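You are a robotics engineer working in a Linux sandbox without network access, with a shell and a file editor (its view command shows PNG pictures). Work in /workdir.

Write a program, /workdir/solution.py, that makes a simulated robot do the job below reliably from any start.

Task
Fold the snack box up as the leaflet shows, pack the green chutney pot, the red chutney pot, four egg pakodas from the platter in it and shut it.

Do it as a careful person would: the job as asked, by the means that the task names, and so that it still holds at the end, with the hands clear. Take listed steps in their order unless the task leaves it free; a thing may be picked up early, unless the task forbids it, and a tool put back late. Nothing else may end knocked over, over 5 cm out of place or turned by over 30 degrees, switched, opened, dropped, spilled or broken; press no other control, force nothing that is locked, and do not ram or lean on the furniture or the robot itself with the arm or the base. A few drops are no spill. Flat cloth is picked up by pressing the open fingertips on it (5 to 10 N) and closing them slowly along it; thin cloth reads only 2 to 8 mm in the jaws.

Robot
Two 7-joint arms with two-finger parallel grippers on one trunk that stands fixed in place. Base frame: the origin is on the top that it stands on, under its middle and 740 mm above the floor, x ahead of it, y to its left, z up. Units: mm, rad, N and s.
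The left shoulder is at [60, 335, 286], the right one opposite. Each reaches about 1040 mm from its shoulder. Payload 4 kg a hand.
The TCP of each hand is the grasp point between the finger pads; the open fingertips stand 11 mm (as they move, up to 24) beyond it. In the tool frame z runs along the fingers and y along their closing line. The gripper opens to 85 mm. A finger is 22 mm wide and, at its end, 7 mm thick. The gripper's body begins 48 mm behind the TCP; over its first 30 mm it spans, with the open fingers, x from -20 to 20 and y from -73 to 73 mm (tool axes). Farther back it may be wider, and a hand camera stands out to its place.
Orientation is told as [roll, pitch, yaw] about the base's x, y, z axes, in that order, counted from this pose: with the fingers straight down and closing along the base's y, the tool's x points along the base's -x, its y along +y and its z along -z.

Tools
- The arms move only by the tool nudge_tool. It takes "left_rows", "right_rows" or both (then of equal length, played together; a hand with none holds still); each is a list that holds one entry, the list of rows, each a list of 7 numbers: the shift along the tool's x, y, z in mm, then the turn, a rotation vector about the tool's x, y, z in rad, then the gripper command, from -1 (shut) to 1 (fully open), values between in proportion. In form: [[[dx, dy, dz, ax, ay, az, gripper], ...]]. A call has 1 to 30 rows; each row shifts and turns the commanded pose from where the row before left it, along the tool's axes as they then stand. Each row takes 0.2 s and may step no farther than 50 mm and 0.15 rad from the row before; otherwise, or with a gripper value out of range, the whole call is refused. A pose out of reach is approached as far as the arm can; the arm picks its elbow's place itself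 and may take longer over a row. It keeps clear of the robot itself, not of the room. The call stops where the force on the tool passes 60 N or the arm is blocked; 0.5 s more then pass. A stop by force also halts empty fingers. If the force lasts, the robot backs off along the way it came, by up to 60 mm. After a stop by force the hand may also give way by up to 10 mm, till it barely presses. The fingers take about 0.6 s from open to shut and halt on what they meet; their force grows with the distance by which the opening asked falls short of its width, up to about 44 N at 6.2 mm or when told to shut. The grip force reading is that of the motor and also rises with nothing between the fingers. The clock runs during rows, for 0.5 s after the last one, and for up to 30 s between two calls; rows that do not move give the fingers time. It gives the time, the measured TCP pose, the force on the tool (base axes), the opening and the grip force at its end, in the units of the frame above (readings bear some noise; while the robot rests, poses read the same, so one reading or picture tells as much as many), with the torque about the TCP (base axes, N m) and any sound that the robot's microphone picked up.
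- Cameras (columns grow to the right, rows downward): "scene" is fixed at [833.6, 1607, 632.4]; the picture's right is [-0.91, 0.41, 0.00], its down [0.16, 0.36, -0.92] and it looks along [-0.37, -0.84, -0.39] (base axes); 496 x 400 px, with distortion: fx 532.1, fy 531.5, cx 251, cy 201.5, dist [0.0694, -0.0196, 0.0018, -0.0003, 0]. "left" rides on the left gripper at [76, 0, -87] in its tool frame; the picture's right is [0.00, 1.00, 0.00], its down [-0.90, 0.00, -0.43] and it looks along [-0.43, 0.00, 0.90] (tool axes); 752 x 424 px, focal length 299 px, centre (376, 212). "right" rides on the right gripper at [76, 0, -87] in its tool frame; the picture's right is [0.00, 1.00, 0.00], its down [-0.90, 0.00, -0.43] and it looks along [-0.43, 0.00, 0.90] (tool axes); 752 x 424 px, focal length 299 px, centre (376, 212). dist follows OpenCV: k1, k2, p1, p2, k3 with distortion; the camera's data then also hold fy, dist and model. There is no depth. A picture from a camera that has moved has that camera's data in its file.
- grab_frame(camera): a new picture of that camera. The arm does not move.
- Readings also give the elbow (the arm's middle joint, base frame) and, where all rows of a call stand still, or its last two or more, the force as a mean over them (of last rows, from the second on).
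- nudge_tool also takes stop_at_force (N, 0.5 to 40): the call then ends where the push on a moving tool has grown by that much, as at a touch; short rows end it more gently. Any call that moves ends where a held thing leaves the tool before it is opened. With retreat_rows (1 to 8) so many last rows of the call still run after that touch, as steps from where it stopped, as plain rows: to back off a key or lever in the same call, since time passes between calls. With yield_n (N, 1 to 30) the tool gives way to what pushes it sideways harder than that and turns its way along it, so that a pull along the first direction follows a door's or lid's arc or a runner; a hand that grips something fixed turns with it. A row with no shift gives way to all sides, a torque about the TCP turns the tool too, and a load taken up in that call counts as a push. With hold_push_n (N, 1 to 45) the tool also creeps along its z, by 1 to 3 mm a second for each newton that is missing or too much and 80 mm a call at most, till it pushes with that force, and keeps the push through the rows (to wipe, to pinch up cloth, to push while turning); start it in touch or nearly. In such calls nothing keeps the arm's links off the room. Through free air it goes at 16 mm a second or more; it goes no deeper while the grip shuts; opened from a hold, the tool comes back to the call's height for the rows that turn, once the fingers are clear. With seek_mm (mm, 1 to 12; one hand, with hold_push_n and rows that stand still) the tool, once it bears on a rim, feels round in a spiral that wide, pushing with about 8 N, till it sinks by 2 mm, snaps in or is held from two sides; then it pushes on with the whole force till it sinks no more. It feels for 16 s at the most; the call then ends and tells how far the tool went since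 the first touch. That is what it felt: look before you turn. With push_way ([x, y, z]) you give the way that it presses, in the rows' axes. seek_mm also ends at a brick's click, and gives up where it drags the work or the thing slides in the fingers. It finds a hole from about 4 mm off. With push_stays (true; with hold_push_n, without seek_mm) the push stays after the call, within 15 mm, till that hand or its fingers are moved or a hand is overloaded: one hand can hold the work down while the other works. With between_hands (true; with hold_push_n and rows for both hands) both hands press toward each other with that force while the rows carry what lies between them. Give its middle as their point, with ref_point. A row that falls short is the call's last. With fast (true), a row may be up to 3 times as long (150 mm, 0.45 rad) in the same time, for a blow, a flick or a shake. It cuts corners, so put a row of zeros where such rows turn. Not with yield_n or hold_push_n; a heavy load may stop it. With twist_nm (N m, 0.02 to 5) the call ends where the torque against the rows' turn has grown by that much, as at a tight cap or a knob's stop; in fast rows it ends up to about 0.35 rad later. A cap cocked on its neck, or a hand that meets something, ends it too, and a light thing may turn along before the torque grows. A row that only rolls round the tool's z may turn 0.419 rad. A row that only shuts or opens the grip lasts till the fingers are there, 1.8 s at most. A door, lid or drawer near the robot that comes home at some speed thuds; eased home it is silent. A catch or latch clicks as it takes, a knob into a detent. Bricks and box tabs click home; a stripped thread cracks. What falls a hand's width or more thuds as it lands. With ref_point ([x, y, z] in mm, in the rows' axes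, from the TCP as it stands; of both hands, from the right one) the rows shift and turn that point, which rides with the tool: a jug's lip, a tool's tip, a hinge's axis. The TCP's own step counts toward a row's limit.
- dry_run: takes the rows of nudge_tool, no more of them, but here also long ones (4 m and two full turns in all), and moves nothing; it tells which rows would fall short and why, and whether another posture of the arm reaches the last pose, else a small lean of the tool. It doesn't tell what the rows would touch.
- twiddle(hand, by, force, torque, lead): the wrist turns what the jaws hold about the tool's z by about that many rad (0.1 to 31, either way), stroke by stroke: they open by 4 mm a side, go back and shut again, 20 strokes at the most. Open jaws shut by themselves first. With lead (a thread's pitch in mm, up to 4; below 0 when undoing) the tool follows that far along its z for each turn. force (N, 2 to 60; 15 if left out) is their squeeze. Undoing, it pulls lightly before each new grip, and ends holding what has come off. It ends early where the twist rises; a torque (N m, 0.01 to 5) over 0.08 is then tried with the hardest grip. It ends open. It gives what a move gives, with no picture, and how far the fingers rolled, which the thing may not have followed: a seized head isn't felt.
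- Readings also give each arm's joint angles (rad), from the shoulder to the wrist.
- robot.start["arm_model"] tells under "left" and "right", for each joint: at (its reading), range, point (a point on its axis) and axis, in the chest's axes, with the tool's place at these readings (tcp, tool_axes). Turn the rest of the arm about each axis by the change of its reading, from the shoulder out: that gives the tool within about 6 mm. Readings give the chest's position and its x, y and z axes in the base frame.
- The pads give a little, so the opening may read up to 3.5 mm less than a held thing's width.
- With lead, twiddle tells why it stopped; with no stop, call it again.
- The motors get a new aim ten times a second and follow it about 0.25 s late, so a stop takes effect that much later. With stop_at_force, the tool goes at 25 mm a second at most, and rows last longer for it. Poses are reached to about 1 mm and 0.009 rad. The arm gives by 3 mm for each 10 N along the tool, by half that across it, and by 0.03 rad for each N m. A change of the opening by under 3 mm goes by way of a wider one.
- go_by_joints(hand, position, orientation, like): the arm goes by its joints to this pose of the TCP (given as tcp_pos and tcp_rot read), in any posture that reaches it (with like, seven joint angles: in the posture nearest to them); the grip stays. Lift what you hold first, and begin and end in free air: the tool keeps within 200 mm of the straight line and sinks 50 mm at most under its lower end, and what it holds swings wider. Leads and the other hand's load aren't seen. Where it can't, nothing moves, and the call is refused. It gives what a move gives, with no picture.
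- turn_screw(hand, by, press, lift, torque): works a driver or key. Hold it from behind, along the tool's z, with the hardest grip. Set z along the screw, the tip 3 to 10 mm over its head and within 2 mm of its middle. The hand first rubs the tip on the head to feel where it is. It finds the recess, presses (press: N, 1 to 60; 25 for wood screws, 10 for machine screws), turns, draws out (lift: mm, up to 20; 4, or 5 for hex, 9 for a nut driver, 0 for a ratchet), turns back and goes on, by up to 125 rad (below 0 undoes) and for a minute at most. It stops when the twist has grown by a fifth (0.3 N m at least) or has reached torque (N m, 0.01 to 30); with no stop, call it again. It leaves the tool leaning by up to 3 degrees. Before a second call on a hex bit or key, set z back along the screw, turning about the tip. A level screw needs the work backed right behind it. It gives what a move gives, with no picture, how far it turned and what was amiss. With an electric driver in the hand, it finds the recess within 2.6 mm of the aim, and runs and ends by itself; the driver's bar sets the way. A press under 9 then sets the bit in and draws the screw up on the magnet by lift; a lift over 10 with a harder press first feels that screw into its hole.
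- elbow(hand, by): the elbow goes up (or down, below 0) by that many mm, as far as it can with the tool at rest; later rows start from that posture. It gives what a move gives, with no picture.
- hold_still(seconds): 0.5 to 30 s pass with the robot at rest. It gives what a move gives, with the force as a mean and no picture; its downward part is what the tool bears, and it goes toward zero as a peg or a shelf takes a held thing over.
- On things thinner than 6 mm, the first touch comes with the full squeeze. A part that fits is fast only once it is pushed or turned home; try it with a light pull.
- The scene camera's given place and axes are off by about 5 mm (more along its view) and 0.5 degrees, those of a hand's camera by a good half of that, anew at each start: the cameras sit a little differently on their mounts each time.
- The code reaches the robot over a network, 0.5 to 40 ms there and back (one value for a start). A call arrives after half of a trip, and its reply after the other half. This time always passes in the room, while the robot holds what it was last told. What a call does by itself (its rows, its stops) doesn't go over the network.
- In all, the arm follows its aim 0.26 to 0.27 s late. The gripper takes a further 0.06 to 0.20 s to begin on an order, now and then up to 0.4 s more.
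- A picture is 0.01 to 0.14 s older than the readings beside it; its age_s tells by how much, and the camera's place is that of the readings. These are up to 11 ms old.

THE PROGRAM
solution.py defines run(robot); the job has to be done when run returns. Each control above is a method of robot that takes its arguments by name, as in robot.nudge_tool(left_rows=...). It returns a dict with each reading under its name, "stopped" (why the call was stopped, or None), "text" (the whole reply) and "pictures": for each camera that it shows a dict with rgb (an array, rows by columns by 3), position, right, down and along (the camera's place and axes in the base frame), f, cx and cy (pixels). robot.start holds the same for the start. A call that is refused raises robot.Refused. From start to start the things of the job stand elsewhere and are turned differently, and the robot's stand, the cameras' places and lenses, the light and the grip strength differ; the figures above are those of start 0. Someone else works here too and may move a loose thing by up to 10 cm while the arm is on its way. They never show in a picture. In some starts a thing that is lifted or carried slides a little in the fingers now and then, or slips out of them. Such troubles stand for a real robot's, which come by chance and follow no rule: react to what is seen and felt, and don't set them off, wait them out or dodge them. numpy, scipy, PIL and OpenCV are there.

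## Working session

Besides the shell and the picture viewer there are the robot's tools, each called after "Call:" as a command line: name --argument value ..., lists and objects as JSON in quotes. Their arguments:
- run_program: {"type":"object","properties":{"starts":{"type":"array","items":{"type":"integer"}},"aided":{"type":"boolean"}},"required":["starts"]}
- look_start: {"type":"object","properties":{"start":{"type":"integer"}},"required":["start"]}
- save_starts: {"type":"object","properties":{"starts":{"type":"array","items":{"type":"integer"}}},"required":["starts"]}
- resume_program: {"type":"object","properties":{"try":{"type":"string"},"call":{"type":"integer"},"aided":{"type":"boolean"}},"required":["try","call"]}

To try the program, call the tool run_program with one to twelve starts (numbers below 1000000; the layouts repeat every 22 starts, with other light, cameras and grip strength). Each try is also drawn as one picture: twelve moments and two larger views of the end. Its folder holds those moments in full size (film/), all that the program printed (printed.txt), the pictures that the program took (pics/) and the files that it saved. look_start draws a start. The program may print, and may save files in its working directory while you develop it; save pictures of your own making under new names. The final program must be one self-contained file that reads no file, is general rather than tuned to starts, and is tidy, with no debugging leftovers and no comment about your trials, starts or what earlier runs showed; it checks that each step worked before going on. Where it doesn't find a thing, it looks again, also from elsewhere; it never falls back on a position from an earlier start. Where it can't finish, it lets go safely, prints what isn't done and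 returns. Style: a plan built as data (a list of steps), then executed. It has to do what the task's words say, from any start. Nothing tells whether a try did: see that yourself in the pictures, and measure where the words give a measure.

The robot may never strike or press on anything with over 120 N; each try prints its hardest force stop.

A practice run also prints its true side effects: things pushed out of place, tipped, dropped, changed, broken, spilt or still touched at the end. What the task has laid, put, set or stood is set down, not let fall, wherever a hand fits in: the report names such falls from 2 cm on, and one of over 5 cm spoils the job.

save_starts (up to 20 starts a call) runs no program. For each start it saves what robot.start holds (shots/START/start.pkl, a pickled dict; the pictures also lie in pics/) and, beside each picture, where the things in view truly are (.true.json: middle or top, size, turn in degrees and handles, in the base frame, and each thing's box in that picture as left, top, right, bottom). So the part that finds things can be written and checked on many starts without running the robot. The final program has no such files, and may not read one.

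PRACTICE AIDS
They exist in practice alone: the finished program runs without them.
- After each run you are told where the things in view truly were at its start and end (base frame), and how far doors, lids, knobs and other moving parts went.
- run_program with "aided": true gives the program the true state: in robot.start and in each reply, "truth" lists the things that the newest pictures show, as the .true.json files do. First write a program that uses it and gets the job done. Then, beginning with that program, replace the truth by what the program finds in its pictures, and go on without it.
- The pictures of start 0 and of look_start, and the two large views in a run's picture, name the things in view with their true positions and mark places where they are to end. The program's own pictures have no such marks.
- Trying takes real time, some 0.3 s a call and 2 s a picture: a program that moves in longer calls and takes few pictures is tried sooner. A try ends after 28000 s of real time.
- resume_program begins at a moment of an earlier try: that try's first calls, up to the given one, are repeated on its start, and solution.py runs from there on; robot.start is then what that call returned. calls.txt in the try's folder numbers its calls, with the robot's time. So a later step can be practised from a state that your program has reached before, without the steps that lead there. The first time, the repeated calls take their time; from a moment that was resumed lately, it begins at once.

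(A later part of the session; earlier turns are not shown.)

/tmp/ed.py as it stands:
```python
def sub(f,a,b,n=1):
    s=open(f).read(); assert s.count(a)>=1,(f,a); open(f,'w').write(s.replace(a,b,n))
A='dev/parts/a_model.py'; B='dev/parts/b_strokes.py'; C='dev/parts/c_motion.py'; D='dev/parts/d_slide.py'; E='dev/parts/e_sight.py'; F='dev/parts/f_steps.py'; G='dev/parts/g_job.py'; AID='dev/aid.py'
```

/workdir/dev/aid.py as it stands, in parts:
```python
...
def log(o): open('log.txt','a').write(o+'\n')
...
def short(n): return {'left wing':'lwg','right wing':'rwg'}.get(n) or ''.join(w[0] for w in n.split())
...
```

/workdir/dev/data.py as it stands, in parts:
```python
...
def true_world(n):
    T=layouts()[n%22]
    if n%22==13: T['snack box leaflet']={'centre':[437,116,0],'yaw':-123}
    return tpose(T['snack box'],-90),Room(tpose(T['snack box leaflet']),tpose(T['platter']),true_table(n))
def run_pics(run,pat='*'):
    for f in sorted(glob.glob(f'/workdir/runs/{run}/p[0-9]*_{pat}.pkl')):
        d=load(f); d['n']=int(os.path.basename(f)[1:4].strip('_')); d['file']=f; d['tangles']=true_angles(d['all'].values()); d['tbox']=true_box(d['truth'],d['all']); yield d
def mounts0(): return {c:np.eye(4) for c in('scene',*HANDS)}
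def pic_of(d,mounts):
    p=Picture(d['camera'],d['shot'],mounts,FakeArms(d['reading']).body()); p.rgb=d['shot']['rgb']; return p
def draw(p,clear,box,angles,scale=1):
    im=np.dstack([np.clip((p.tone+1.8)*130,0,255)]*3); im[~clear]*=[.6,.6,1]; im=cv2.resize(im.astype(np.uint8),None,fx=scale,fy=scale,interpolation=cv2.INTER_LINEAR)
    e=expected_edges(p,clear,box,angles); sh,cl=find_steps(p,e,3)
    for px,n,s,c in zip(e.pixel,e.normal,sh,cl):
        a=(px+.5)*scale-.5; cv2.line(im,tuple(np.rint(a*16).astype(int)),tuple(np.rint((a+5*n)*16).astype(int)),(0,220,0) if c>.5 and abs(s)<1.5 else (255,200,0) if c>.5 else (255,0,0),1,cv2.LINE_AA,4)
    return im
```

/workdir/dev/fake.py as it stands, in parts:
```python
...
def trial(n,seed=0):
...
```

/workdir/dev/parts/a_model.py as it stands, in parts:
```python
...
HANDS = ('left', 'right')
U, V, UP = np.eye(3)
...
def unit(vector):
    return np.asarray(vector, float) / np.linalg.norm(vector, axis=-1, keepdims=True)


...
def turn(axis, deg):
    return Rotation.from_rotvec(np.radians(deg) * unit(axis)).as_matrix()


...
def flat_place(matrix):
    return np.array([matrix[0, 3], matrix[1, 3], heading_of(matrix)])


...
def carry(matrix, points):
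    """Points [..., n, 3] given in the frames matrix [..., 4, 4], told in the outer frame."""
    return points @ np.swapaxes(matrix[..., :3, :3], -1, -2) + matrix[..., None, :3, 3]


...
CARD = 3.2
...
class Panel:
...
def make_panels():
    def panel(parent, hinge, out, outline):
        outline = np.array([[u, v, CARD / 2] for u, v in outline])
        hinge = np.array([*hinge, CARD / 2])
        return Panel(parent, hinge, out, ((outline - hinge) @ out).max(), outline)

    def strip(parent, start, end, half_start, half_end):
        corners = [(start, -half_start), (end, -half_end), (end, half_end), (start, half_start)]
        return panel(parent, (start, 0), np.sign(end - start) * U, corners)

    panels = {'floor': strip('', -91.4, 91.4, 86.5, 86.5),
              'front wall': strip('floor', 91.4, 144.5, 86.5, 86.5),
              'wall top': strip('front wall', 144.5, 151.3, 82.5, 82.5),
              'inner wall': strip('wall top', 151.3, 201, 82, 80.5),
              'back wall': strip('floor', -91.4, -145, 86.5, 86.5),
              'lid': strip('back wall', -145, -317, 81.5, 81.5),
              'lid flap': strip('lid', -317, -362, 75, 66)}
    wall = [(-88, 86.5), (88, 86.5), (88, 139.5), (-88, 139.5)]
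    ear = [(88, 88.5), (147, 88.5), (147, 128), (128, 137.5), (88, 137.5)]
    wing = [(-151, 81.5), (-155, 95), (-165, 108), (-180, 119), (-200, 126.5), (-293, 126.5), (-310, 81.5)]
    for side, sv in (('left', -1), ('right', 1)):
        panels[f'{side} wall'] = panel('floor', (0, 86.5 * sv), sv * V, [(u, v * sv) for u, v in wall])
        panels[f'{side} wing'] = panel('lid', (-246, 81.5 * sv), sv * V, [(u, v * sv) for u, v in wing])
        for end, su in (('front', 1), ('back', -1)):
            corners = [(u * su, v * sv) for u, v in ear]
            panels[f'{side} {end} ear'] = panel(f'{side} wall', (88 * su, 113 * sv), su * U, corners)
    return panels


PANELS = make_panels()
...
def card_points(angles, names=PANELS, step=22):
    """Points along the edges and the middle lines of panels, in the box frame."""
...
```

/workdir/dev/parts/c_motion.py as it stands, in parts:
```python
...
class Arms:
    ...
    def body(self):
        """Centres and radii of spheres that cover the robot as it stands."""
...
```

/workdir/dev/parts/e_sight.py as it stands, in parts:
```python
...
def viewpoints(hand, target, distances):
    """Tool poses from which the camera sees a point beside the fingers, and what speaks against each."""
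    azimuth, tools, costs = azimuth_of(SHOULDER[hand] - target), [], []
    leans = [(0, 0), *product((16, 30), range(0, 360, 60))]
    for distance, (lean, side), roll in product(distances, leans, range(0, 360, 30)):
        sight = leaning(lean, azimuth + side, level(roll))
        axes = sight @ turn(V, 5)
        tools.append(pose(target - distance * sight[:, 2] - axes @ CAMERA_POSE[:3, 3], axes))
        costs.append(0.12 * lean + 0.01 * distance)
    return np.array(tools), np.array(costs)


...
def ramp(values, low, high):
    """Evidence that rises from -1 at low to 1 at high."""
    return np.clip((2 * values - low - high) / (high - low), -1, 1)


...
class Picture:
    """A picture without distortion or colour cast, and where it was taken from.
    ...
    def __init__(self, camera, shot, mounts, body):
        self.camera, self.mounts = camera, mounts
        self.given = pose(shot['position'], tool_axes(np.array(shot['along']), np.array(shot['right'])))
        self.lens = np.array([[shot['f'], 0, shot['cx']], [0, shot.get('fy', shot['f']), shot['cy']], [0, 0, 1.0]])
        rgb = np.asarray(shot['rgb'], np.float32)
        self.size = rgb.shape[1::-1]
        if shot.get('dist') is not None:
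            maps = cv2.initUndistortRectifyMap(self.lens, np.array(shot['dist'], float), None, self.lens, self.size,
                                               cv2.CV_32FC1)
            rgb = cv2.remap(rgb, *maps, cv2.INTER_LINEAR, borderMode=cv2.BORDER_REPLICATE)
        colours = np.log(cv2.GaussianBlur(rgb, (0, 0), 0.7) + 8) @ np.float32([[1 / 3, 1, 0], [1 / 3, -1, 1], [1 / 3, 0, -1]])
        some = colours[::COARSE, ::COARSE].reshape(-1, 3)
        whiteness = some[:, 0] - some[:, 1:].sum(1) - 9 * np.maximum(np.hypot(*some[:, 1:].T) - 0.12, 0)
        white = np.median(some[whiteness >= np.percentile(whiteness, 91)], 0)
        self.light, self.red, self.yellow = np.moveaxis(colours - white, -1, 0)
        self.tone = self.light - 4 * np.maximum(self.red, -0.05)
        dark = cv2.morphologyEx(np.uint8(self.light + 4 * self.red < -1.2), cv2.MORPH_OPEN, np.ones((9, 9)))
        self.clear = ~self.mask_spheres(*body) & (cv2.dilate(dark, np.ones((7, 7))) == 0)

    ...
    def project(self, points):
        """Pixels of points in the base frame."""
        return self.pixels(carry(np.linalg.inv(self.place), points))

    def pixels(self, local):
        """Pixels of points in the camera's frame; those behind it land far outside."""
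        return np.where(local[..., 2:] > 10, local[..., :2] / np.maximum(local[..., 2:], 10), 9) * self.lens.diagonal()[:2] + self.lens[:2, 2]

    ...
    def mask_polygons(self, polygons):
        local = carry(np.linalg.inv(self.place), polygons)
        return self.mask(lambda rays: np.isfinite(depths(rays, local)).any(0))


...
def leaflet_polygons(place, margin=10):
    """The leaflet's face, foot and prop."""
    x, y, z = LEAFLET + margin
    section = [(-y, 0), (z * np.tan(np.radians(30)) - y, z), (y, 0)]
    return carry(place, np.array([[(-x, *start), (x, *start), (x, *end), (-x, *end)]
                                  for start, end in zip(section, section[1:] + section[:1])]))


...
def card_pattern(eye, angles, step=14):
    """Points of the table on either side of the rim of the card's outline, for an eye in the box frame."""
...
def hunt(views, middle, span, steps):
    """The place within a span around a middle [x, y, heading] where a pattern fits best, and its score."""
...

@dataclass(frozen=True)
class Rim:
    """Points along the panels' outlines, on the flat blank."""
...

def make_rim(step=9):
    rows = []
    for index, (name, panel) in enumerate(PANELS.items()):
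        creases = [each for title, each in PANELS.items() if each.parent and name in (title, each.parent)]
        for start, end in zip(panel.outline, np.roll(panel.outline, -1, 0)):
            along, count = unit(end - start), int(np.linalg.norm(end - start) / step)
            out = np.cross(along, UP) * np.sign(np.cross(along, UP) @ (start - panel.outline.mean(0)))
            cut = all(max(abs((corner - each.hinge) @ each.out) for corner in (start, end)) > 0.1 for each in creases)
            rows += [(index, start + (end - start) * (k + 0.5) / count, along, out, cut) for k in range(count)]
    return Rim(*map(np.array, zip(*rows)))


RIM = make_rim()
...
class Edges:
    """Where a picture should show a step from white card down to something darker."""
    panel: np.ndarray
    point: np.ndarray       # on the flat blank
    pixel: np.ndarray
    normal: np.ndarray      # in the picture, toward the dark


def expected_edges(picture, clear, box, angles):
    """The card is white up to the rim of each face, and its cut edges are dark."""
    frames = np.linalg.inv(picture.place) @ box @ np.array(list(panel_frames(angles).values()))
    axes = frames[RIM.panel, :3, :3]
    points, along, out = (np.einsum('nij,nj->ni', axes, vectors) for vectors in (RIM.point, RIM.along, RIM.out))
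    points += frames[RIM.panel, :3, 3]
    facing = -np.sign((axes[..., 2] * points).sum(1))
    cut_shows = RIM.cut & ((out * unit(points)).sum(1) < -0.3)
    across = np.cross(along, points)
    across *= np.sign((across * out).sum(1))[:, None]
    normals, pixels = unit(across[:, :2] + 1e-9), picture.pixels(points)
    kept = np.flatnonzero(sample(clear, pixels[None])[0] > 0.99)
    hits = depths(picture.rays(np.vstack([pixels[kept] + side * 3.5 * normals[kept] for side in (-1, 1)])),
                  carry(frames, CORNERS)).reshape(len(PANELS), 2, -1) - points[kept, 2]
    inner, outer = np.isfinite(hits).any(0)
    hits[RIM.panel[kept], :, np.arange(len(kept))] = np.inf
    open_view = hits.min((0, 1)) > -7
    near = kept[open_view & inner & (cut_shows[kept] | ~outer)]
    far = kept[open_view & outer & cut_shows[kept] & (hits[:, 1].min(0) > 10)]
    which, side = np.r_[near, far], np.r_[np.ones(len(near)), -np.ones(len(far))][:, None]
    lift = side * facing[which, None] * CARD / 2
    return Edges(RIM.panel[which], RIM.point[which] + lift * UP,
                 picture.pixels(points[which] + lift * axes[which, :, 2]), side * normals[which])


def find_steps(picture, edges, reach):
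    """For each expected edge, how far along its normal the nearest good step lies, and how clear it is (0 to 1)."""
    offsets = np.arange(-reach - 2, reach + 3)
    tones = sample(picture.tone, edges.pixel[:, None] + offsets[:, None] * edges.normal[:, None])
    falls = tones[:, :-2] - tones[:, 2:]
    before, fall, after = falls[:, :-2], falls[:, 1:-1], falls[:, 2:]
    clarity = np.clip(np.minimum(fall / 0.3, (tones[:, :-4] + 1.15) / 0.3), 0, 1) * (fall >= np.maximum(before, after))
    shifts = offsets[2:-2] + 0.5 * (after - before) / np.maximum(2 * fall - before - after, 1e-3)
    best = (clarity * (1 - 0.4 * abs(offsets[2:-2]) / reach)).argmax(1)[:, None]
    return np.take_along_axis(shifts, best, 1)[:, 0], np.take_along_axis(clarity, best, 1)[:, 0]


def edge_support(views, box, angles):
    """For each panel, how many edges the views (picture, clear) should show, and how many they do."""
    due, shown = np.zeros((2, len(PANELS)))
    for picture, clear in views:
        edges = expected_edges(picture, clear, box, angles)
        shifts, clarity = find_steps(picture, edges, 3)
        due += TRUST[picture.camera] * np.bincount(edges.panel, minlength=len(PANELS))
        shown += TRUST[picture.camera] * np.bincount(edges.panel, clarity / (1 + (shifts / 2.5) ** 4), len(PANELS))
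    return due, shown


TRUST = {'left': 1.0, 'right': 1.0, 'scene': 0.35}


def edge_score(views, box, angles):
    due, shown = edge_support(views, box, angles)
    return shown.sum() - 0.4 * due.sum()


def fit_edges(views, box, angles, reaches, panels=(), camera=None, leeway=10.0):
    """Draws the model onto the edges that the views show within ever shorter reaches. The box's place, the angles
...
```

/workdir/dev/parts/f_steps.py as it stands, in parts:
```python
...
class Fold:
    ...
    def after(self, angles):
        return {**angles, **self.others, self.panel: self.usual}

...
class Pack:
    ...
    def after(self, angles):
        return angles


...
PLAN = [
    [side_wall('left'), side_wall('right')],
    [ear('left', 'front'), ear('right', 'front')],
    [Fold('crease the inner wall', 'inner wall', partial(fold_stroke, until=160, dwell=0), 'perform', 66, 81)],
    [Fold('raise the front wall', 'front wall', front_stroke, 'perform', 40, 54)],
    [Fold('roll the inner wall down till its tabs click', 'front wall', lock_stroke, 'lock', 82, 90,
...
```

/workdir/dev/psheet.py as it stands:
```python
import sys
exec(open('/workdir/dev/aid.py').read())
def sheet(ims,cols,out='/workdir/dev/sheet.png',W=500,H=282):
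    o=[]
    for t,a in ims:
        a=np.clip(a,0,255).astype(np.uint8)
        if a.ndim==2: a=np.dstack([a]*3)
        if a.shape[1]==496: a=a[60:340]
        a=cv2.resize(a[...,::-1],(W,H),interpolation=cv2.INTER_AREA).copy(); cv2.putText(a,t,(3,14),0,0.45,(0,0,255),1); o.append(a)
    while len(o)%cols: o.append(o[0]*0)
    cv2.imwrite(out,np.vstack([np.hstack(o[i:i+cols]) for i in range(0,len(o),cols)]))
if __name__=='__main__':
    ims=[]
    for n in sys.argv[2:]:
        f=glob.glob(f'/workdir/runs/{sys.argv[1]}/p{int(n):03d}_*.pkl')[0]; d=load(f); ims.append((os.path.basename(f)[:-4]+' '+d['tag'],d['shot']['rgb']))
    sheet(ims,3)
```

View /workdir/dev/sheet.png

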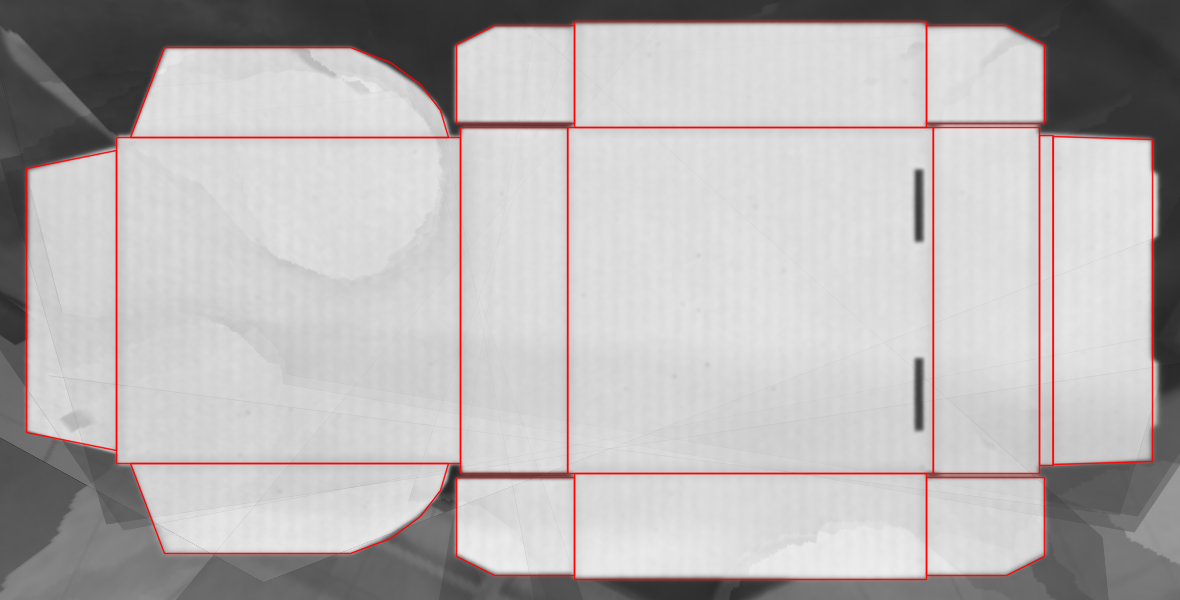

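```bash
cd /workdir; python - <<'E'
exec(open('/tmp/ed.py').read())
sub(A,"144.5, 151.3, 82.5, 82.5","144.5, 151.3, 83.3, 83.3")
sub(A,"151.3, 201, 82, 80.5","151.3, 201, 83.3, 80.5")
sub(A,"-317, -362, 75, 66","-317, -362, 77, 65.5")
sub(A,"(88, 139.5), (-88, 139.5)","(88, 139.3), (-88, 139.3)")
sub(A,"[(88, 88.5), (147, 88.5), (147, 128), (128, 137.5), (88, 137.5)]","[(88, 89), (147.8, 89), (147.8, 127.3), (128, 137.4), (88, 137.4)]")
sub(A,"[(-151, 81.5), (-155, 95), (-165, 108), (-180, 119), (-200, 126.5), (-293, 126.5), (-310, 81.5)]","[(-149, 81.5), (-154, 95), (-165.5, 107.5), (-180.5, 117.5), (-200, 126.8), (-293, 126.8), (-310.3, 81.5)]")
E
cat >> dev/parts/e_sight.py <<'E'


def sweep_panel(views, box, angles, name):
    """The angles with one panel turned to where the edges fit best; it stays as it is if they tell nothing."""
    trials = [angles] + [angles | {name: angle} for angle in np.arange(-54, 126, 1.5)]
    return max(trials, key=lambda trial: edge_score(views, box, trial)
               - min(abs(trial.get(name, 0) - angles.get(name, 0)) / 6, 3))


# ---------------------------------------------------------------- looking

ANYWHERE = (0, 0, 0), (900, 900, 180), (24, 24, 8)
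NEARBY = (130, 130, 24), (16, 16, 6)


def white_evidence(picture):
    return ramp(picture.tone, -0.85, -0.25)


def gold_evidence(picture):
    return np.minimum(ramp(picture.light + 3 * picture.yellow, -0.3, 0.1), ramp(picture.red, 0.04, 0.12))


class Eyes:
    """Takes pictures and finds the things of the job in them."""

    def __init__(self, robot, arms):
        self.robot, self.arms = robot, arms
        self.mounts = {camera: np.eye(4) for camera in ('scene', *HANDS)}

    def first(self, camera):
        return Picture(camera, self.robot.start['pictures'][camera], self.mounts, self.arms.body())

    def take(self, camera):
        return Picture(camera, self.robot.grab_frame(camera=camera)['pictures'][camera], self.mounts, self.arms.body())


def card_views(pictures, room):
    return [(picture, picture.clear & ~picture.mask_polygons(leaflet_polygons(room.leaflet))) for picture in pictures]


def place_box(views, box, angles):
    """The box's place, if it stands near where it did and is folded much like this."""
    rough = box
    for _ in range(2):
        patterns = [(picture, white_evidence(picture) * clear,
                     *card_pattern((np.linalg.inv(rough) @ picture.place)[:3, 3], angles)) for picture, clear in views]
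        rough = hunt(patterns, flat_place(rough), *NEARBY)[0]
    places = [fit_edges(views, start, angles, (14, 8, 4, 3))[0] for start in (box, rough)]
    return max(places, key=lambda place: edge_score(views, place, angles))


def find_box(pictures, room, box, guesses, panels):
    """The box's place and angles, from guesses at the angles that may be far off for some panels."""
    views, found = card_views(pictures, room), []
    for angles in guesses:
        place = place_box(views, box, angles)
        for _ in range(2):
            for name in panels:
                angles = sweep_panel(views, place, angles, name)
            bent = [name for name, angle in angles.items() if angle]
            place, angles = fit_edges(views, place, angles, (6, 4, 3), bent)
        found.append((place, angles))
    return max(found, key=lambda state: edge_score(views, *state))
E
cat > /tmp/t3.py <<'E'
exec(open('/workdir/dev/data.py').read())
np.set_printoptions(precision=1)
def calibrated(run):
    room=true_world(int(run.split('start')[1]))[1]; M=mounts0(); D=list(run_pics(run))
    for h in HANDS:
        b,_=fit_edges(card_views([pic_of(d,M) for d in D if d['camera']==h and d['n']<15],room),D[0]['tbox'],{},(12,6,3,3),camera=h)
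    d=next(d for d in D if d['camera']=='scene'); fit_edges(card_views([pic_of(d,M)],room),d['tbox'],{},(10,6,3,3),camera='scene',leeway=0.01)
    return room,M,D
if __name__=='__main__':
  for run in sys.argv[1:]:
    room,M,D=calibrated(run); before={}
    for a,s in zip(D,D[1:]):
        if s['camera']=='scene' and a['tag']=='' and s['tbox'] is not None:
            P=[pic_of(a,M),pic_of(s,M)]; panels=[n for n in PANELS if abs(a['angles'].get(n,0)-before.get(n,0))>6]; t=time.time()
            tb=a['tbox'] if a['tbox'] is not None else s['tbox']; T=s['tangles']
            b,ang=find_box(P,room,a['box'],[a['angles'],before] if panels else [a['angles']],panels); due,sh=edge_support(card_views(P,room),b,ang)
            print(a['n'],f'{time.time()-t:.1f}s',flat_place(np.linalg.inv(tb)@b),f'{sh.sum():.0f}/{due.sum():.0f}',' '.join(f'{short(n)}{"*"*(n in panels)}{ang.get(n,0):.0f}/{T.get(n,0):.0f}'+(f'({sh[i]:.0f}/{due[i]:.0f})' if n in panels else '') for i,n in enumerate(PANELS) if abs(ang.get(n,0)-T.get(n,0))>3.5 or n in panels))
            before=a['angles']|{n:T[n] for n in panels if n in T}
E
OMP_NUM_THREADS=1 python /tmp/t3.py 062_start3 > /tmp/o1 & OMP_NUM_THREADS=1 python /tmp/t3.py 062_start13 062_start4 >/tmp/o2; wait; cat /tmp/o1 /tmp/o2
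```

```text
21 0.1s [-0.7 -0.9 -0.1] 151/156 
35 2.3s [ 1.3  2.3 -0.3] 157/165 lw*8/9(12/12) lfe*-2/0(12/12) lbe*-43/0(2/5)
40 1.6s [ 2.6 -1.1 -0.2] 159/167 lfe*-2/0(12/12) lbe*-45/0(2/6)
48 1.5s [ 1.3  1.4 -0.4] 107/112 lfe*-1/0(12/12) lbe*0/0(3/3)
63 2.3s [ 0.3  0.5 -0.1] 203/213 lw*95/95(21/21) lfe*-44/-44(12/12) lbe*0/-44(11/14)
72 0.1s [ 0.3 -1.5  0.3] 206/230 
89 2.3s [-1.1  0.9 -0.1] 222/242 rw*95/95(29/35) rfe*-43/-44(17/19) rbe*-43/-44(10/10)
103 1.6s [-2.3  1.7 -0.3] 188/212 rw*88/89(32/38) rfe*78/80(12/15)
117 1.6s [ 1.2 -0.8 -0.2] 174/196 lw*90/90(15/15) lfe*82/80(15/17) lbe-39/-43
133 0.9s [-0.4  0.7 -0.2] 186/200 iw*87/81(30/30)
149 0.9s [-0.3  0.6 -0.5] 161/197 fw*54/0(1/2) wt0/7 iw90/81 lw83/90 rw83/89
154 0.1s [-1.2  0.  -0.5] 97/151 wt0/7 lw83/90 rw83/89
168 0.9s [-0.1  0.8 -0.2] 157/193 fw*55/54(1/2) wt0/7 iw90/81 rfe81/88
196 3.3s [-0.9  0.5 -0.2] 106/123 fw*58/55(1/1) wt*7/40(4/8) iw*110/78(16/17) lfe*80/88(0/4) rfe*18/88(3/4)
201 1.5s [-0.6  1.3 -0.2] 145/177 fw50/55 wt*49/40(17/17) iw*78/78(22/31)
221 2.1s [-0.3  0.6 -0.4] 139/159 fw*88/55(18/19) wt*15/90(8/18) iw*96/78(21/24)
226 0.9s [-1.1  0.9 -0.3] 104/178 wt86/90 iw*5/89(17/42)
254 0.8s [-1.1  0.3 -0. ] 121/153 fw*86/90(21/21) wt87/91 iw95/88
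263 0.1s [-1.2  0.  -0.2] 163/188 wt87/91 iw95/88
277 0.9s [-0.7  0.3 -0.4] 178/200 iw95/90 rbe*82/-44(14/18)
282 0.1s [-1.7 -0.1 -0.4] 188/217 fw86/90 iw95/90 rbe-44/80
296 1.5s [-0.6  1.1 -0.3] 168/189 iw95/90 lbe*80/-44(11/11) rbe*80/80(14/19)
301 0.1s [-1.2  0.4 -0.5] 190/214 iw95/90 lbe-44/80
310 0.9s [-2.2  0.1 -0.2] 164/188 iw95/90 lbe*81/80(10/10)
324 0.9s [-1.2 -0.3  0.1] 125/160 iw95/90 lwg*84/85(19/19)
340 0.9s [-1.   0.1 -0.2] 162/191 iw95/90 rwg*89/90(25/26)
352 0.1s [-0.5 -0.3 -0.2] 196/265 
367 0.9s [ 0.4 -0.6 -0. ] 216/261 lf*51/46(32/34)
381 0.9s [-0.2  1.3  0.5] 223/259 wt86/80 bw*27/28(10/10) lfe81/90
476 0.1s [ 4.  -3.  -0.4] 224/275 wt87/78 iw95/99 lfe82/90 rfe83/90
490 3.4s [33.5  0.1  5.6] 66/128 wt85/78 iw95/101 bw*58/28(6/10) l*91/69(28/53) lf*-24/-5(14/29) lbe*90/83(0/1) rbe*90/84(0/0)
495 3.0s [ 1.9 -5.4 -1. ] 110/165 wt85/78 iw95/101 bw*92/28(18/24) lf*36/-5(17/26) lw94/89 lbe*85/83(4/7) rw83/89 rbe*85/84(4/7)
509 3.7s [49.9  6.4 -0.3] 89/160 wt85/78 iw95/101 bw*83/28(7/21) l*68/70(36/65) lf*95/-5(3/6) lbe*9/83(8/16) rbe*6/84(9/12)
514 3.1s [ 0.7 -4.6 -1.2] 110/166 wt85/78 iw95/101 bw*91/28(18/24) lf*34/-5(17/28) lw94/89 lbe*84/83(4/7) rw82/89 rbe*85/84(4/7)
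528 3.5s [41.5  1.8 -0.6] 119/213 fw95/90 wt88/78 iw95/101 bw*19/28(7/7) l*111/66(17/39) lf*-6/-5(27/45) lbe*-19/83(4/7) rbe*84/84(0/0)
533 2.9s [0.3 7.  0.6] 124/180 wt85/78 iw95/101 bw*91/28(19/25) lf*-34/-5(21/32) lw82/89 lbe*-49/83(2/2) rw93/89 rbe*84/84(4/6)
547 3.5s [-0.4 17.3  9.1] 85/159 wt85/78 iw95/101 bw*93/28(8/13) l*85/67(29/41) lf*69/-5(1/2) lbe*90/83(1/3) rw93/89 rbe*81/84(4/9)
552 2.9s [1.2 5.7 0.6] 126/186 wt85/78 iw95/101 bw*92/28(16/23) lf*-37/-5(21/32) lw84/89 lbe*85/83(4/8) rw94/89 rbe*85/84(4/5)
566 3.5s [41.6  7.6  0.8] 126/200 wt87/78 iw95/101 bw*23/28(12/15) l*124/68(34/43) lf*0/-5(6/20) lfe85/90 lbe*92/83(2/6) rw85/89 rfe84/90 rbe*85/84(1/4)
21 0.1s [-1.1  0.2  0.2] 146/155 
34 0.1s [-0.2  0.8  0. ] 140/194 lw0/76 lfe0/-12 lbe0/-12
49 3.2s [-0.3  0.4 -0. ] 210/250 lw*-30/76(22/22) lfe0/-12 lbe0/-12 rw*95/96(33/41) rfe*-45/-45(18/20) rbe*-43/-45(9/10)
65 2.4s [-1.5 -0.3  0.1] 207/234 lw*96/96(21/22) lfe*-3/-45(6/6) lbe*-44/-45(13/14)
79 1.7s [-0.5  0.4  0.1] 183/199 rw*88/88(33/37) rfe*83/82(14/16)
94 1.6s [-1.  0.  0.] 190/203 lw*89/89(24/25) lfe*81/81(11/11)
106 1.0s [-1.6  0.2 -0. ] 177/189 iw*75/76(33/34) rw77/88
120 0.9s [-2.4  1.  -0.1] 197/225 fw*50/0(2/2) iw81/76
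125 0.1s [-0.8  0.7 -0.1] 135/173 fw0/51
145 3.4s [0.4 1.5 0.2] 164/178 fw*84/90(15/15) wt*0/90(14/14) iw*0/90(13/13) lfe*75/90(5/11) rfe*15/90(0/1)
155 0.1s [-0.5 -0.7  0. ] 141/174 fw86/90 iw95/90
169 1.0s [-0.7 -1.2 -0.2] 207/236 iw95/90 rbe*81/80(16/19)
178 0.1s [-0.6 -0.7 -0. ] 151/187 iw95/90
187 0.1s [-1.  -0.7 -0.1] 151/187 iw95/90
196 0.1s [-0.9 -0.8 -0.1] 151/187 iw95/90
205 0.1s [-0.8 -0.8 -0.1] 149/186 iw95/90
21 0.1s [-2.2 -0.7  0.2] 92/96 
37 2.1s [ 0.2 -1.3  0. ] 148/159 lw*96/96(19/20) lfe*-45/-45(13/13) lbe*0/-45(8/10)
46 0.1s [-0.5  0.2 -0.1] 69/85 lw95/90
62 2.3s [-1.   0.9  0.1] 172/192 rw*96/96(34/41) rfe*-45/-45(18/19) rbe*-45/0(9/10)
76 2.2s [-0.8 -0.6 -0.1] 192/212 lw*89/89(22/23) lfe*83/82(12/13) rbe*-45/-45(13/16)
90 1.5s [-0.2  0.8  0.1] 156/176 rw*87/87(35/41) rfe*85/85(15/17)
103 0.9s [-1.4  0.4  0.3] 182/199 wt0/7 iw*78/74(32/34)
119 0.9s [-1.4  0.4  0.2] 171/216 fw*50/51(2/2) wt0/7 iw84/74
146 2.9s [0.6 0.2 0.1] 172/210 fw*50/52(27/27) wt*47/45(23/24) iw*87/72(24/37) lfe*90/85(1/9)
151 1.6s [0.7 0.2 0.1] 184/222 wt*47/45(23/24) iw*87/72(25/37) lfe90/85
176 2.1s [-1.1  0.2  0.1] 142/180 fw*86/90(19/19) wt*16/80(6/24) iw*109/100(21/22) lfe91/85
185 0.1s [-0.5 -0.   0.3] 205/240 wt87/78 iw95/101 lfe82/90
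196 0.1s [-0.8  0.5  0.4] 231/261 wt88/78 iw95/101 lfe81/90
205 0.1s [-2.   0.3  0.3] 224/260 wt87/78 iw95/101
214 0.1s [-2.4  0.5  0.1] 225/256 fw86/90 wt87/78 iw95/101 lfe80/90
223 0.1s [-2.1  0.6  0.3] 226/260 wt87/78 iw95/101 lfe80/90
```

```bash
cd /workdir; cat > /tmp/t4.py <<'E'
exec(open('/tmp/t3.py').read().split("if __name__")[0])
ims=[]; cache={}
for arg in sys.argv[1:]:
    r,n=arg.split('/'); run='062_start'+r
    if run not in cache: cache[run]=calibrated(run)
    room,M,D=cache[run]; before={}
    for a,s in zip(D,D[1:]):
        if s['camera']=='scene' and a['tag']=='' and s['tbox'] is not None:
            panels=[n for n in PANELS if abs(a['angles'].get(n,0)-before.get(n,0))>6]; T=s['tangles']
            if a['n']==int(n):
                P=[pic_of(a,M),pic_of(s,M)]
                b,ang=find_box(P,room,a['box'],[a['angles'],before] if panels else [a['angles']],panels); v=card_views(P,room)
                px=P[0].project(carry(b,card_points(ang,['floor',*panels]))); c=np.clip((px.min(0)+px.max(0))/2,[250,160],[502,264]).astype(int)
                ims.append((arg,draw(*v[0],b,ang)[c[1]-160:c[1]+160,c[0]-250:c[0]+250]))
            before=a['angles']|{n:T[n] for n in panels if n in T}
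sheet(ims,3,W=500,H=320)
E
python /tmp/t4.py 3/35 3/63 3/196 3/221 3/226 13/34 13/49 13/65 13/145 4/37 4/176 3/490
```

```text
(no output)
```

View /workdir/dev/sheet.png

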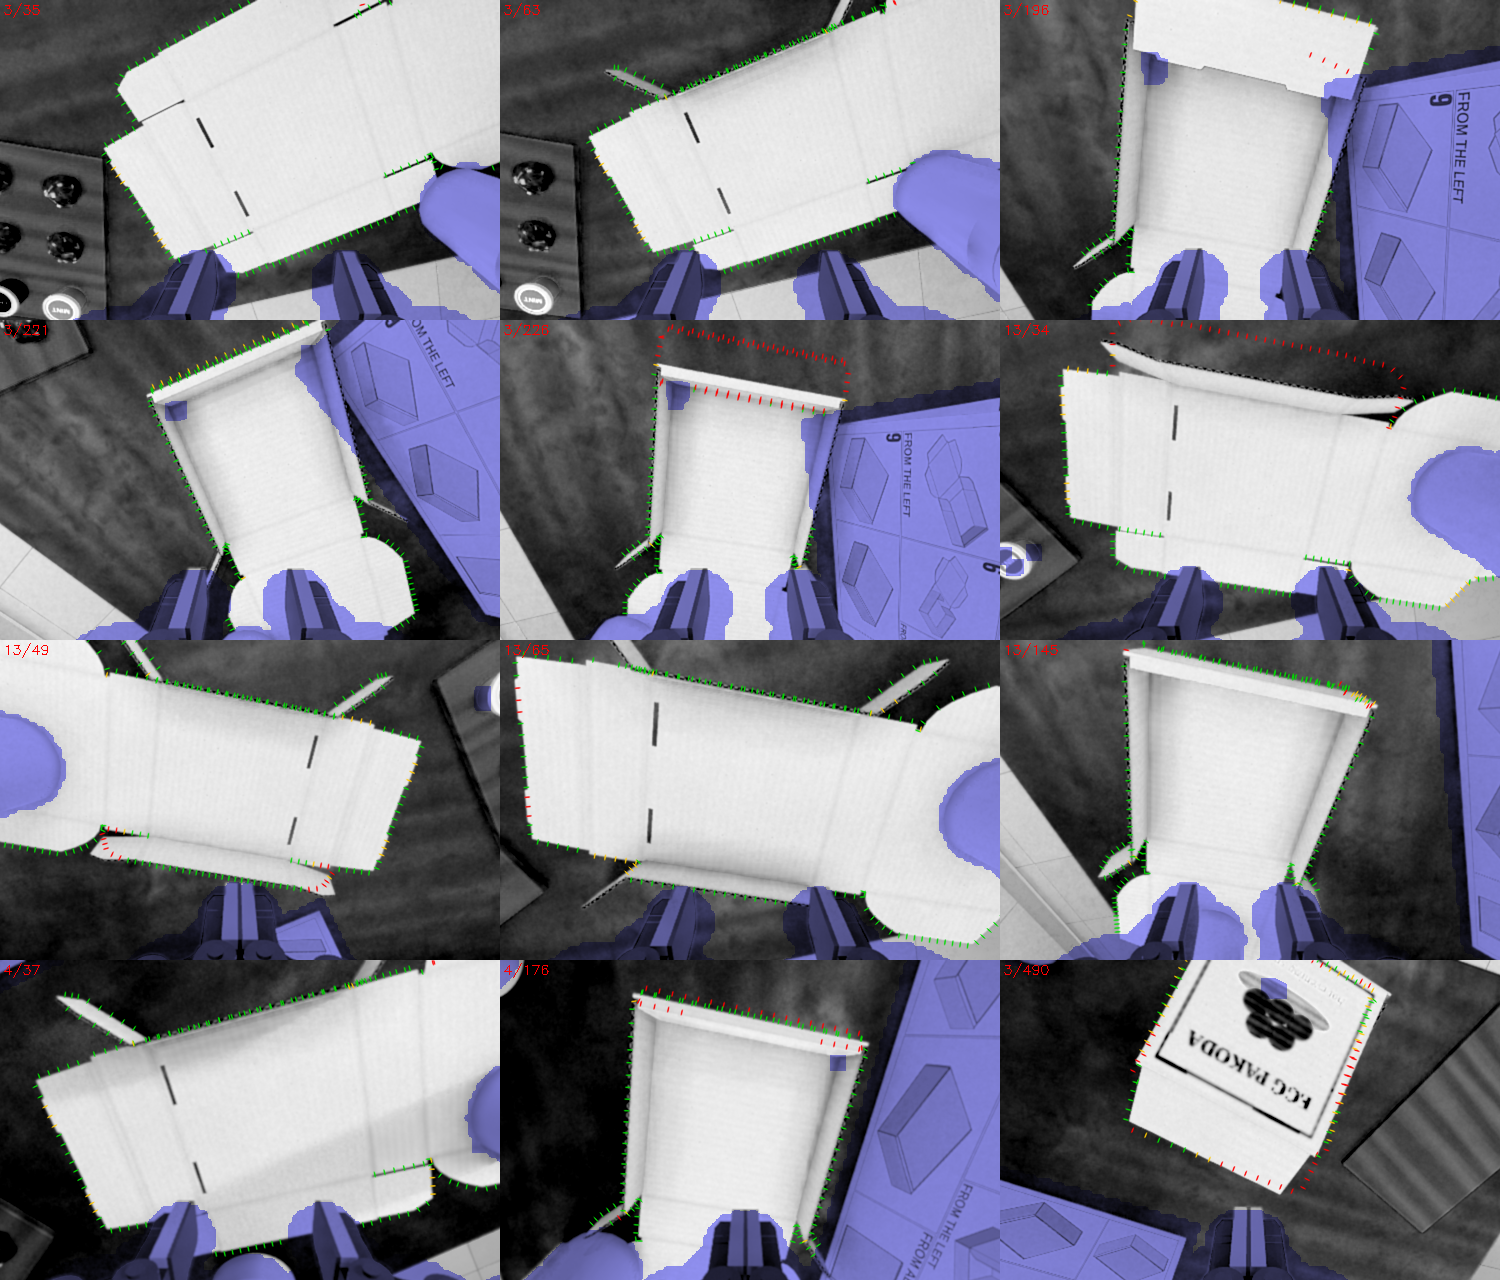

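```bash
cd /workdir; python - <<'E'
exec(open('/tmp/ed.py').read())
E_='/workdir/dev/parts/e_sight.py'
sub(E_,"axes = sight @ turn(V, 5)","axes = sight @ turn(V, 11)")
sub(E_,"np.uint8(self.light + 4 * self.red < -1.2)","np.uint8((self.light < -1.3) & (self.red < 0.03))")
sub(E_,'''        creases = [each for title, each in PANELS.items() if each.parent and name in (title, each.parent)]
        for start, end in zip(panel.outline, np.roll(panel.outline, -1, 0)):
            along, count = unit(end - start), int(np.linalg.norm(end - start) / step)
            out = np.cross(along, UP) * np.sign(np.cross(along, UP) @ (start - panel.outline.mean(0)))
            cut = all(max(abs((corner - each.hinge) @ each.out) for corner in (start, end)) > 0.1 for each in creases)
            rows += [(index, start + (end - start) * (k + 0.5) / count, along, out, cut) for k in range(count)]
''','''        for start, end in zip(panel.outline, np.roll(panel.outline, -1, 0)):
            along, count = unit(end - start), int(np.linalg.norm(end - start) / step)
            out = np.cross(along, UP) * np.sign(np.cross(along, UP) @ (start - panel.outline.mean(0)))
            hinged = {title for title, each in PANELS.items() if name in (title, each.parent)
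                      and abs((np.array([start, end]) - each.hinge) @ each.out).max() < 0.1}
            if panel.parent and hinged <= {name}:
                rows += [(index, start + (end - start) * (k + 0.5) / count, along, out, not hinged) for k in range(count)]
''')
s=open(E_).read()
a=s.index("    near = kept[open_view"); b=s.index("def find_steps")
s=s[:a]+'''    near = kept[open_view & inner & (cut_shows[kept] | ~outer)]
    far = kept[open_view & outer & np.where(RIM.cut[kept], cut_shows[kept] & (hits[:, 1].min(0) > 10), ~inner)]
    which, side = np.r_[near, far], np.r_[np.ones(len(near)), -np.ones(len(far))][:, None]
    offsets = side * CARD / 2 * np.where(RIM.cut[:, None], facing[:, None] * axes[..., 2], unit(across))[which]
    return Edges(RIM.panel[which], RIM.point[which] + np.einsum('nji,nj->ni', axes[which], offsets),
                 picture.pixels(points[which] + offsets), side * normals[which], points[which, 2])


'''+s[b:]
open(E_,'w').write(s)
sub(E_,'''    normal: np.ndarray      # in the picture, toward the dark
''','''    normal: np.ndarray      # in the picture, toward the dark
    depth: np.ndarray
''')
sub(E_,'''        due += TRUST[picture.camera] * np.bincount(edges.panel, minlength=len(PANELS))
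        shown += TRUST[picture.camera] * np.bincount(edges.panel, clarity / (1 + (shifts / 2.5) ** 4), len(PANELS))
''','''        steps = edges.pixel + shifts[:, None] * edges.normal
        apart, spacing = steps - steps[:, None], RIM_STEP * picture.lens[0, 0] / edges.depth
        overlap = ((abs((apart * edges.normal).sum(-1)) < 2.5) & (edges.normal @ edges.normal.T > 0.9)
                   ) * np.maximum(1 - np.linalg.norm(apart, axis=-1) / spacing, 0)
        weights = TRUST[picture.camera] / overlap.sum(1)
        due += np.bincount(edges.panel, weights, len(PANELS))
        shown += np.bincount(edges.panel, weights * clarity / (1 + (shifts / 2.5) ** 4), len(PANELS))
''')
sub(E_,"def make_rim(step=9):","def make_rim():")
sub(E_,"end - start) / step)\n            out","end - start) / RIM_STEP)\n            out")
sub(E_,"@dataclass(frozen=True)\nclass Rim:","RIM_STEP = 9\nTRUST = {'left': 1.0, 'right': 1.0, 'scene': 0.35}\n\n\n@dataclass(frozen=True)\nclass Rim:")
sub(E_,"TRUST = {'left': 1.0, 'right': 1.0, 'scene': 0.35}\n\n\ndef edge_score","def edge_score")
sub(E_,"for angle in np.arange(-54, 126, 1.5)]","for angle in np.arange(-54 if name.endswith(('ear', 'lid', 'flap')) else 0, 120, 1.5)]")
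sub(E_,"/ 6, 3))","/ 4, 4))")
sub(E_,"def place_box(views, box, angles):","def place_box(views, box, angles, panels=()):")
sub(E_,'''    places = [fit_edges(views, start, angles, (14, 8, 4, 3))[0] for start in (box, rough)]
    return max(places, key=lambda place: edge_score(views, place, angles))
''','''    states = [fit_edges(views, start, angles, (14, 8, 4, 3), panels) for start in (box, rough)]
    return max(states, key=lambda state: edge_score(views, *state))
''')
sub(E_,"        place = place_box(views, box, angles)\n","        place, angles = place_box(views, box, angles, panels)\n")
E
cat > /tmp/t3.py <<'E'
exec(open('/workdir/dev/data.py').read())
np.set_printoptions(precision=1)
def calibrated(run):
    room=true_world(int(run.split('start')[1]))[1]; M=mounts0(); D=list(run_pics(run))
    for h in HANDS:
        b,_=fit_edges(card_views([pic_of(d,M) for d in D if d['camera']==h and d['n']<15],room),D[0]['tbox'],{},(12,6,3,3),camera=h)
    d=next(d for d in D if d['camera']=='scene'); fit_edges(card_views([pic_of(d,M)],room),d['tbox'],{},(10,6,3,3),camera='scene',leeway=0.01)
    return room,M,D
def chain(run):
    room,M,D=calibrated(run); own={}; prev={}; steps=[s for g in PLAN for s in g if isinstance(s,Fold)]; step=None
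    for a,s in zip(D,D[1:]):
        if s['camera']=='scene' and a['tag']=='' and s['tbox'] is not None:
            P=[pic_of(a,M),pic_of(s,M)]; t=time.time()
            c=[x for x in steps if a['angles']==x.after(a['angles']) and prev!=x.after(prev) and type(a['angles'][x.panel])==int]
            if c: step=c[-1]
            elif not any(open(f'runs/{run}/log.txt').read().count(f"@{s['n']} {w}") for w in['recover']): step=None
            panels=[step.panel,*step.others] if step else []; G=[step.after(own),own] if step else [own]
            if step and step.panel=='lid': G+=[G[0]|{'lid':l,'lid flap':0} for l in(55,72)]
            tb=a['tbox'] if a['tbox'] is not None else s['tbox']; T=s['tangles']
            b,ang=find_box(P,room,a['box'],G,panels); v=card_views(P,room); due,sh=edge_support(v,b,ang)
            yield a,v,b,ang,panels,f"{a['n']} {time.time()-t:.1f}s {flat_place(np.linalg.inv(tb)@b)} {sh.sum():.0f}/{due.sum():.0f} "+' '.join(f'{short(n)}{"*"*(n in panels)}{ang.get(n,0):.0f}/{T.get(n,0):.0f}'+(f'({sh[i]:.0f}/{due[i]:.0f})' if n in panels[:1] else '') for i,n in enumerate(PANELS) if abs(ang.get(n,0)-T.get(n,0))>4.5 or n in panels[:1])
            own=ang; prev=a['angles']
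if __name__=='__main__':
  for run in sys.argv[1:]:
    for x in chain(run): print(x[-1])
E
OMP_NUM_THREADS=1 python /tmp/t3.py 062_start3 > /tmp/o1 & OMP_NUM_THREADS=1 python /tmp/t3.py 062_start13 062_start4 >/tmp/o2; wait; cat /tmp/o1 /tmp/o2
```

```text
21 0.1s [-0.7 -1.  -0.2] 139/143 
35 4.2s [ 1.4  2.2 -0.3] 144/148 lw*7/9(12/12)
40 4.1s [ 2.7 -1.1 -0.2] 144/149 lw*8/9(13/13)
48 0.1s [ 1.4  1.4 -0.4] 100/104 
63 5.1s [ 0.3  1.  -0.1] 168/175 lw*94/95(21/22)
72 0.2s [ 0.3 -1.6  0.3] 178/192 
89 4.8s [-1.1  0.5 -0.2] 188/206 rw*94/95(26/31)
103 2.5s [-2.4  1.7 -0.3] 168/189 rfe*78/80(12/15)
117 2.1s [ 1.3 -0.3 -0.2] 139/160 lfe*82/80(12/14)
133 1.1s [-0.4  0.5 -0.2] 156/167 iw*87/81(25/25)
149 1.1s [-0.2  0.6 -0.5] 127/147 fw*55/0(0/0) wt0/7 iw88/81 lw83/90 rw83/89
154 1.0s [ 0.2  0.1 -0.4] 120/143 fw*55/0(0/0) wt0/7 iw88/81 lw83/90 rw83/89
168 1.0s [-0.1  0.7 -0.2] 127/147 fw*56/54(0/0) wt0/7 iw88/81 rfe82/88
196 5.9s [-0.7  0.5 -0.1] 87/104 fw*53/55(0/0) wt*49/40 iw*69/78
201 6.4s [-1.   0.9 -0.3] 101/117 fw*53/55(0/0) wt*49/40 iw*70/78
221 5.5s [-0.6  1.  -0.3] 97/104 fw*89/55(1/1) wt*13/90 iw*66/78
226 5.3s [-1.2  0.7 -0.3] 89/96 fw*89/55(1/1) wt*9/90 iw*69/89
254 5.2s [-1.   0.1 -0.1] 94/100 fw*90/90(0/1) wt*12/91 iw*74/88
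263 0.1s [-1.3 -0.  -0.2] 132/171 wt14/91 iw72/88
277 2.1s [-0.7  0.5 -0.4] 142/152 wt16/90 iw72/90 rbe*82/-44(13/16)
282 2.6s [-1.5  0.2 -0.3] 168/177 wt18/90 iw69/90 rbe*82/80(13/16)
296 1.9s [-0.6  1.  -0.3] 139/148 wt17/89 iw68/90 lbe*80/-44(11/11)
301 2.4s [-1.3  0.1 -0.5] 168/177 wt18/89 iw66/90 lbe*80/80(11/11)
310 0.1s [-2.1  0.1 -0.2] 132/169 wt21/88 iw63/90
324 1.0s [-0.9 -1.  -0. ] 113/145 fw97/90 wt18/88 iw58/90 lwg*85/85(18/18)
340 1.1s [-0.9  0.3 -0.2] 139/166 fw95/90 wt19/88 iw60/90 rwg*89/90(21/22)
352 1.4s [ 0.1 -0.6  0. ] 147/205 wt22/88 iw60/92 lfe80/90 rwg*88/90(10/11)
367 1.9s [ 0.3 -0.9  0.1] 168/201 wt21/87 iw60/92 lf*54/46(30/31) lfe80/90
381 2.6s [0.1 2.8 0.6] 136/185 wt28/80 iw61/92 bw*25/28(8/10) lfe83/90
476 0.1s [ 2.7 -0.9 -0.1] 157/197 wt19/78 iw62/99 bw23/28 lfe81/90
490 7.8s [-0.1  0.3 -0. ] 62/80 wt19/78 iw62/101 bw*96/28 l*57/69(4/4) lf*-31/-5 lfe81/90 lbe*90/83
495 10.7s [-1.2  0.4  0. ] 95/100 wt19/78 iw62/101 bw*87/28 l*67/68(18/19) lfe81/90 lbe*90/83 rbe*90/84
509 12.5s [-0.8 -0.5 -0.1] 70/75 wt19/78 iw62/101 bw*85/28 l*70/70(0/1) lfe81/90 lbe*90/83 rbe*90/84
514 13.1s [-1.9  1.1 -0.3] 90/106 wt19/78 iw62/101 bw*86/28 l*68/69(9/17) lfe81/90 lbe*88/83
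528 12.0s [-1.9  0.4 -0.3] 71/77 wt19/78 iw62/101 bw*87/28 l*63/66(0/1) lfe81/90 lbe*90/83 rbe*90/84
533 14.8s [-2.6  0.7 -0.4] 95/108 wt19/78 iw62/101 bw*86/28 l*63/66(12/19) lfe81/90 lbe*88/83 rbe*89/84
547 12.6s [-2.   0.1 -0.2] 79/90 wt19/78 iw62/101 bw*87/28 l*65/67(5/10) lfe81/90 lbe*91/83 rbe*89/84
552 13.3s [-1.1 -0.3 -0.3] 90/109 wt19/78 iw62/101 bw*86/28 l*66/67(6/16) lfe81/90 lbe*88/83 rbe*88/84
566 13.0s [-1.6  0.6  0. ] 75/87 wt19/78 iw62/101 bw*86/28 l*67/68(3/5) lfe81/90 rbe*88/84
21 0.1s [-1.   0.2  0.2] 141/149 
34 0.1s [-0.2  0.8  0.1] 134/188 lw0/76 lfe0/-12 lbe0/-12
49 5.3s [-0.2 -0.1 -0.1] 153/214 lw0/76 lfe0/-12 lbe0/-12 rw*95/96(33/41)
65 4.9s [-1.   0.5  0.3] 181/209 lw*95/96(17/18)
79 2.7s [-0.3  0.4  0.1] 162/176 rfe*83/82(13/16)
94 2.4s [-1.  0.  0.] 180/191 lfe*81/81(11/11)
106 1.3s [-1.7  0.1 -0. ] 152/160 iw*75/76(29/30) rw77/88
120 1.1s [-1.9  0.8 -0.1] 160/174 fw*51/0(1/1) lfe80/84
125 1.1s [-1.3  0.5 -0.2] 172/189 fw*52/51(4/5)
145 5.1s [-1.7  1.3  0.1] 115/136 fw*89/90(21/21) wt*85/90 iw*95/90 lfe*98/90 rfe*98/90
155 0.1s [-0.5 -0.6  0. ] 121/140 wt85/90 iw95/90 lfe98/90 rfe98/90
169 2.6s [-0.7 -1.2 -0.2] 174/196 iw95/90 lfe98/90 rfe98/90 rbe*81/80(14/16)
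178 2.3s [-0.5 -0.7 -0. ] 127/147 iw95/90 lfe98/90 rfe98/90 rbe*81/80(8/11)
187 2.3s [-0.9 -0.6 -0.1] 129/149 iw95/90 lfe98/90 rfe98/90 rbe*81/80(8/11)
196 2.3s [-0.9 -0.8 -0.1] 127/148 wt85/89 iw95/90 lfe98/90 rfe98/90 rbe*81/80(8/11)
205 2.3s [-0.8 -0.7 -0.1] 126/147 wt85/89 iw95/90 lfe98/90 rfe98/90 rbe*81/80(8/11)
21 0.1s [-2.1 -0.7  0.2] 87/91 
37 2.9s [ 0.1 -0.4  0.2] 114/124 lw*95/96(16/17)
46 0.1s [-0.3  0.2 -0.1] 83/86 
62 4.0s [-1.   0.9  0.1] 162/179 rw*96/96(33/38) rbe*-45/0
76 2.5s [-0.6 -0.6 -0.1] 176/194 lfe*83/82(12/13)
90 2.5s [-0.2  0.8  0.1] 144/162 rfe*85/85(14/15)
103 1.5s [-1.4  0.4  0.3] 154/168 wt0/7 iw*78/74(27/29)
119 1.3s [1.  0.4 0.2] 140/165 fw*54/51(1/1) wt0/7 iw82/74
146 7.6s [ 0.4 -0.1  0. ] 118/140 fw*53/52(1/1) iw*67/72 lfe*89/85
151 7.9s [ 0.3 -0.1  0. ] 130/152 fw*53/52(1/1) iw*66/72 lfe*90/85
176 6.1s [-0.9  0.3  0.1] 108/128 fw*90/90(4/4) wt*85/80 iw*94/100 rfe*81/90
185 0.1s [-0.6 -0.5  0.2] 160/177 wt85/78 iw95/101 lfe79/90 rfe79/90
196 0.1s [-0.8  0.2  0.3] 183/198 wt85/78 iw95/101 lfe80/90 rfe80/90
205 0.1s [-1.9  0.2  0.2] 183/201 wt86/78 iw95/101 lfe79/90 rfe79/90
214 0.1s [-2.4  0.3  0. ] 184/204 wt86/78 iw95/101 lfe79/90 rfe79/90
223 0.1s [-2.1  0.4  0.2] 183/203 wt86/78 iw95/101 lfe79/90 rfe79/90
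```

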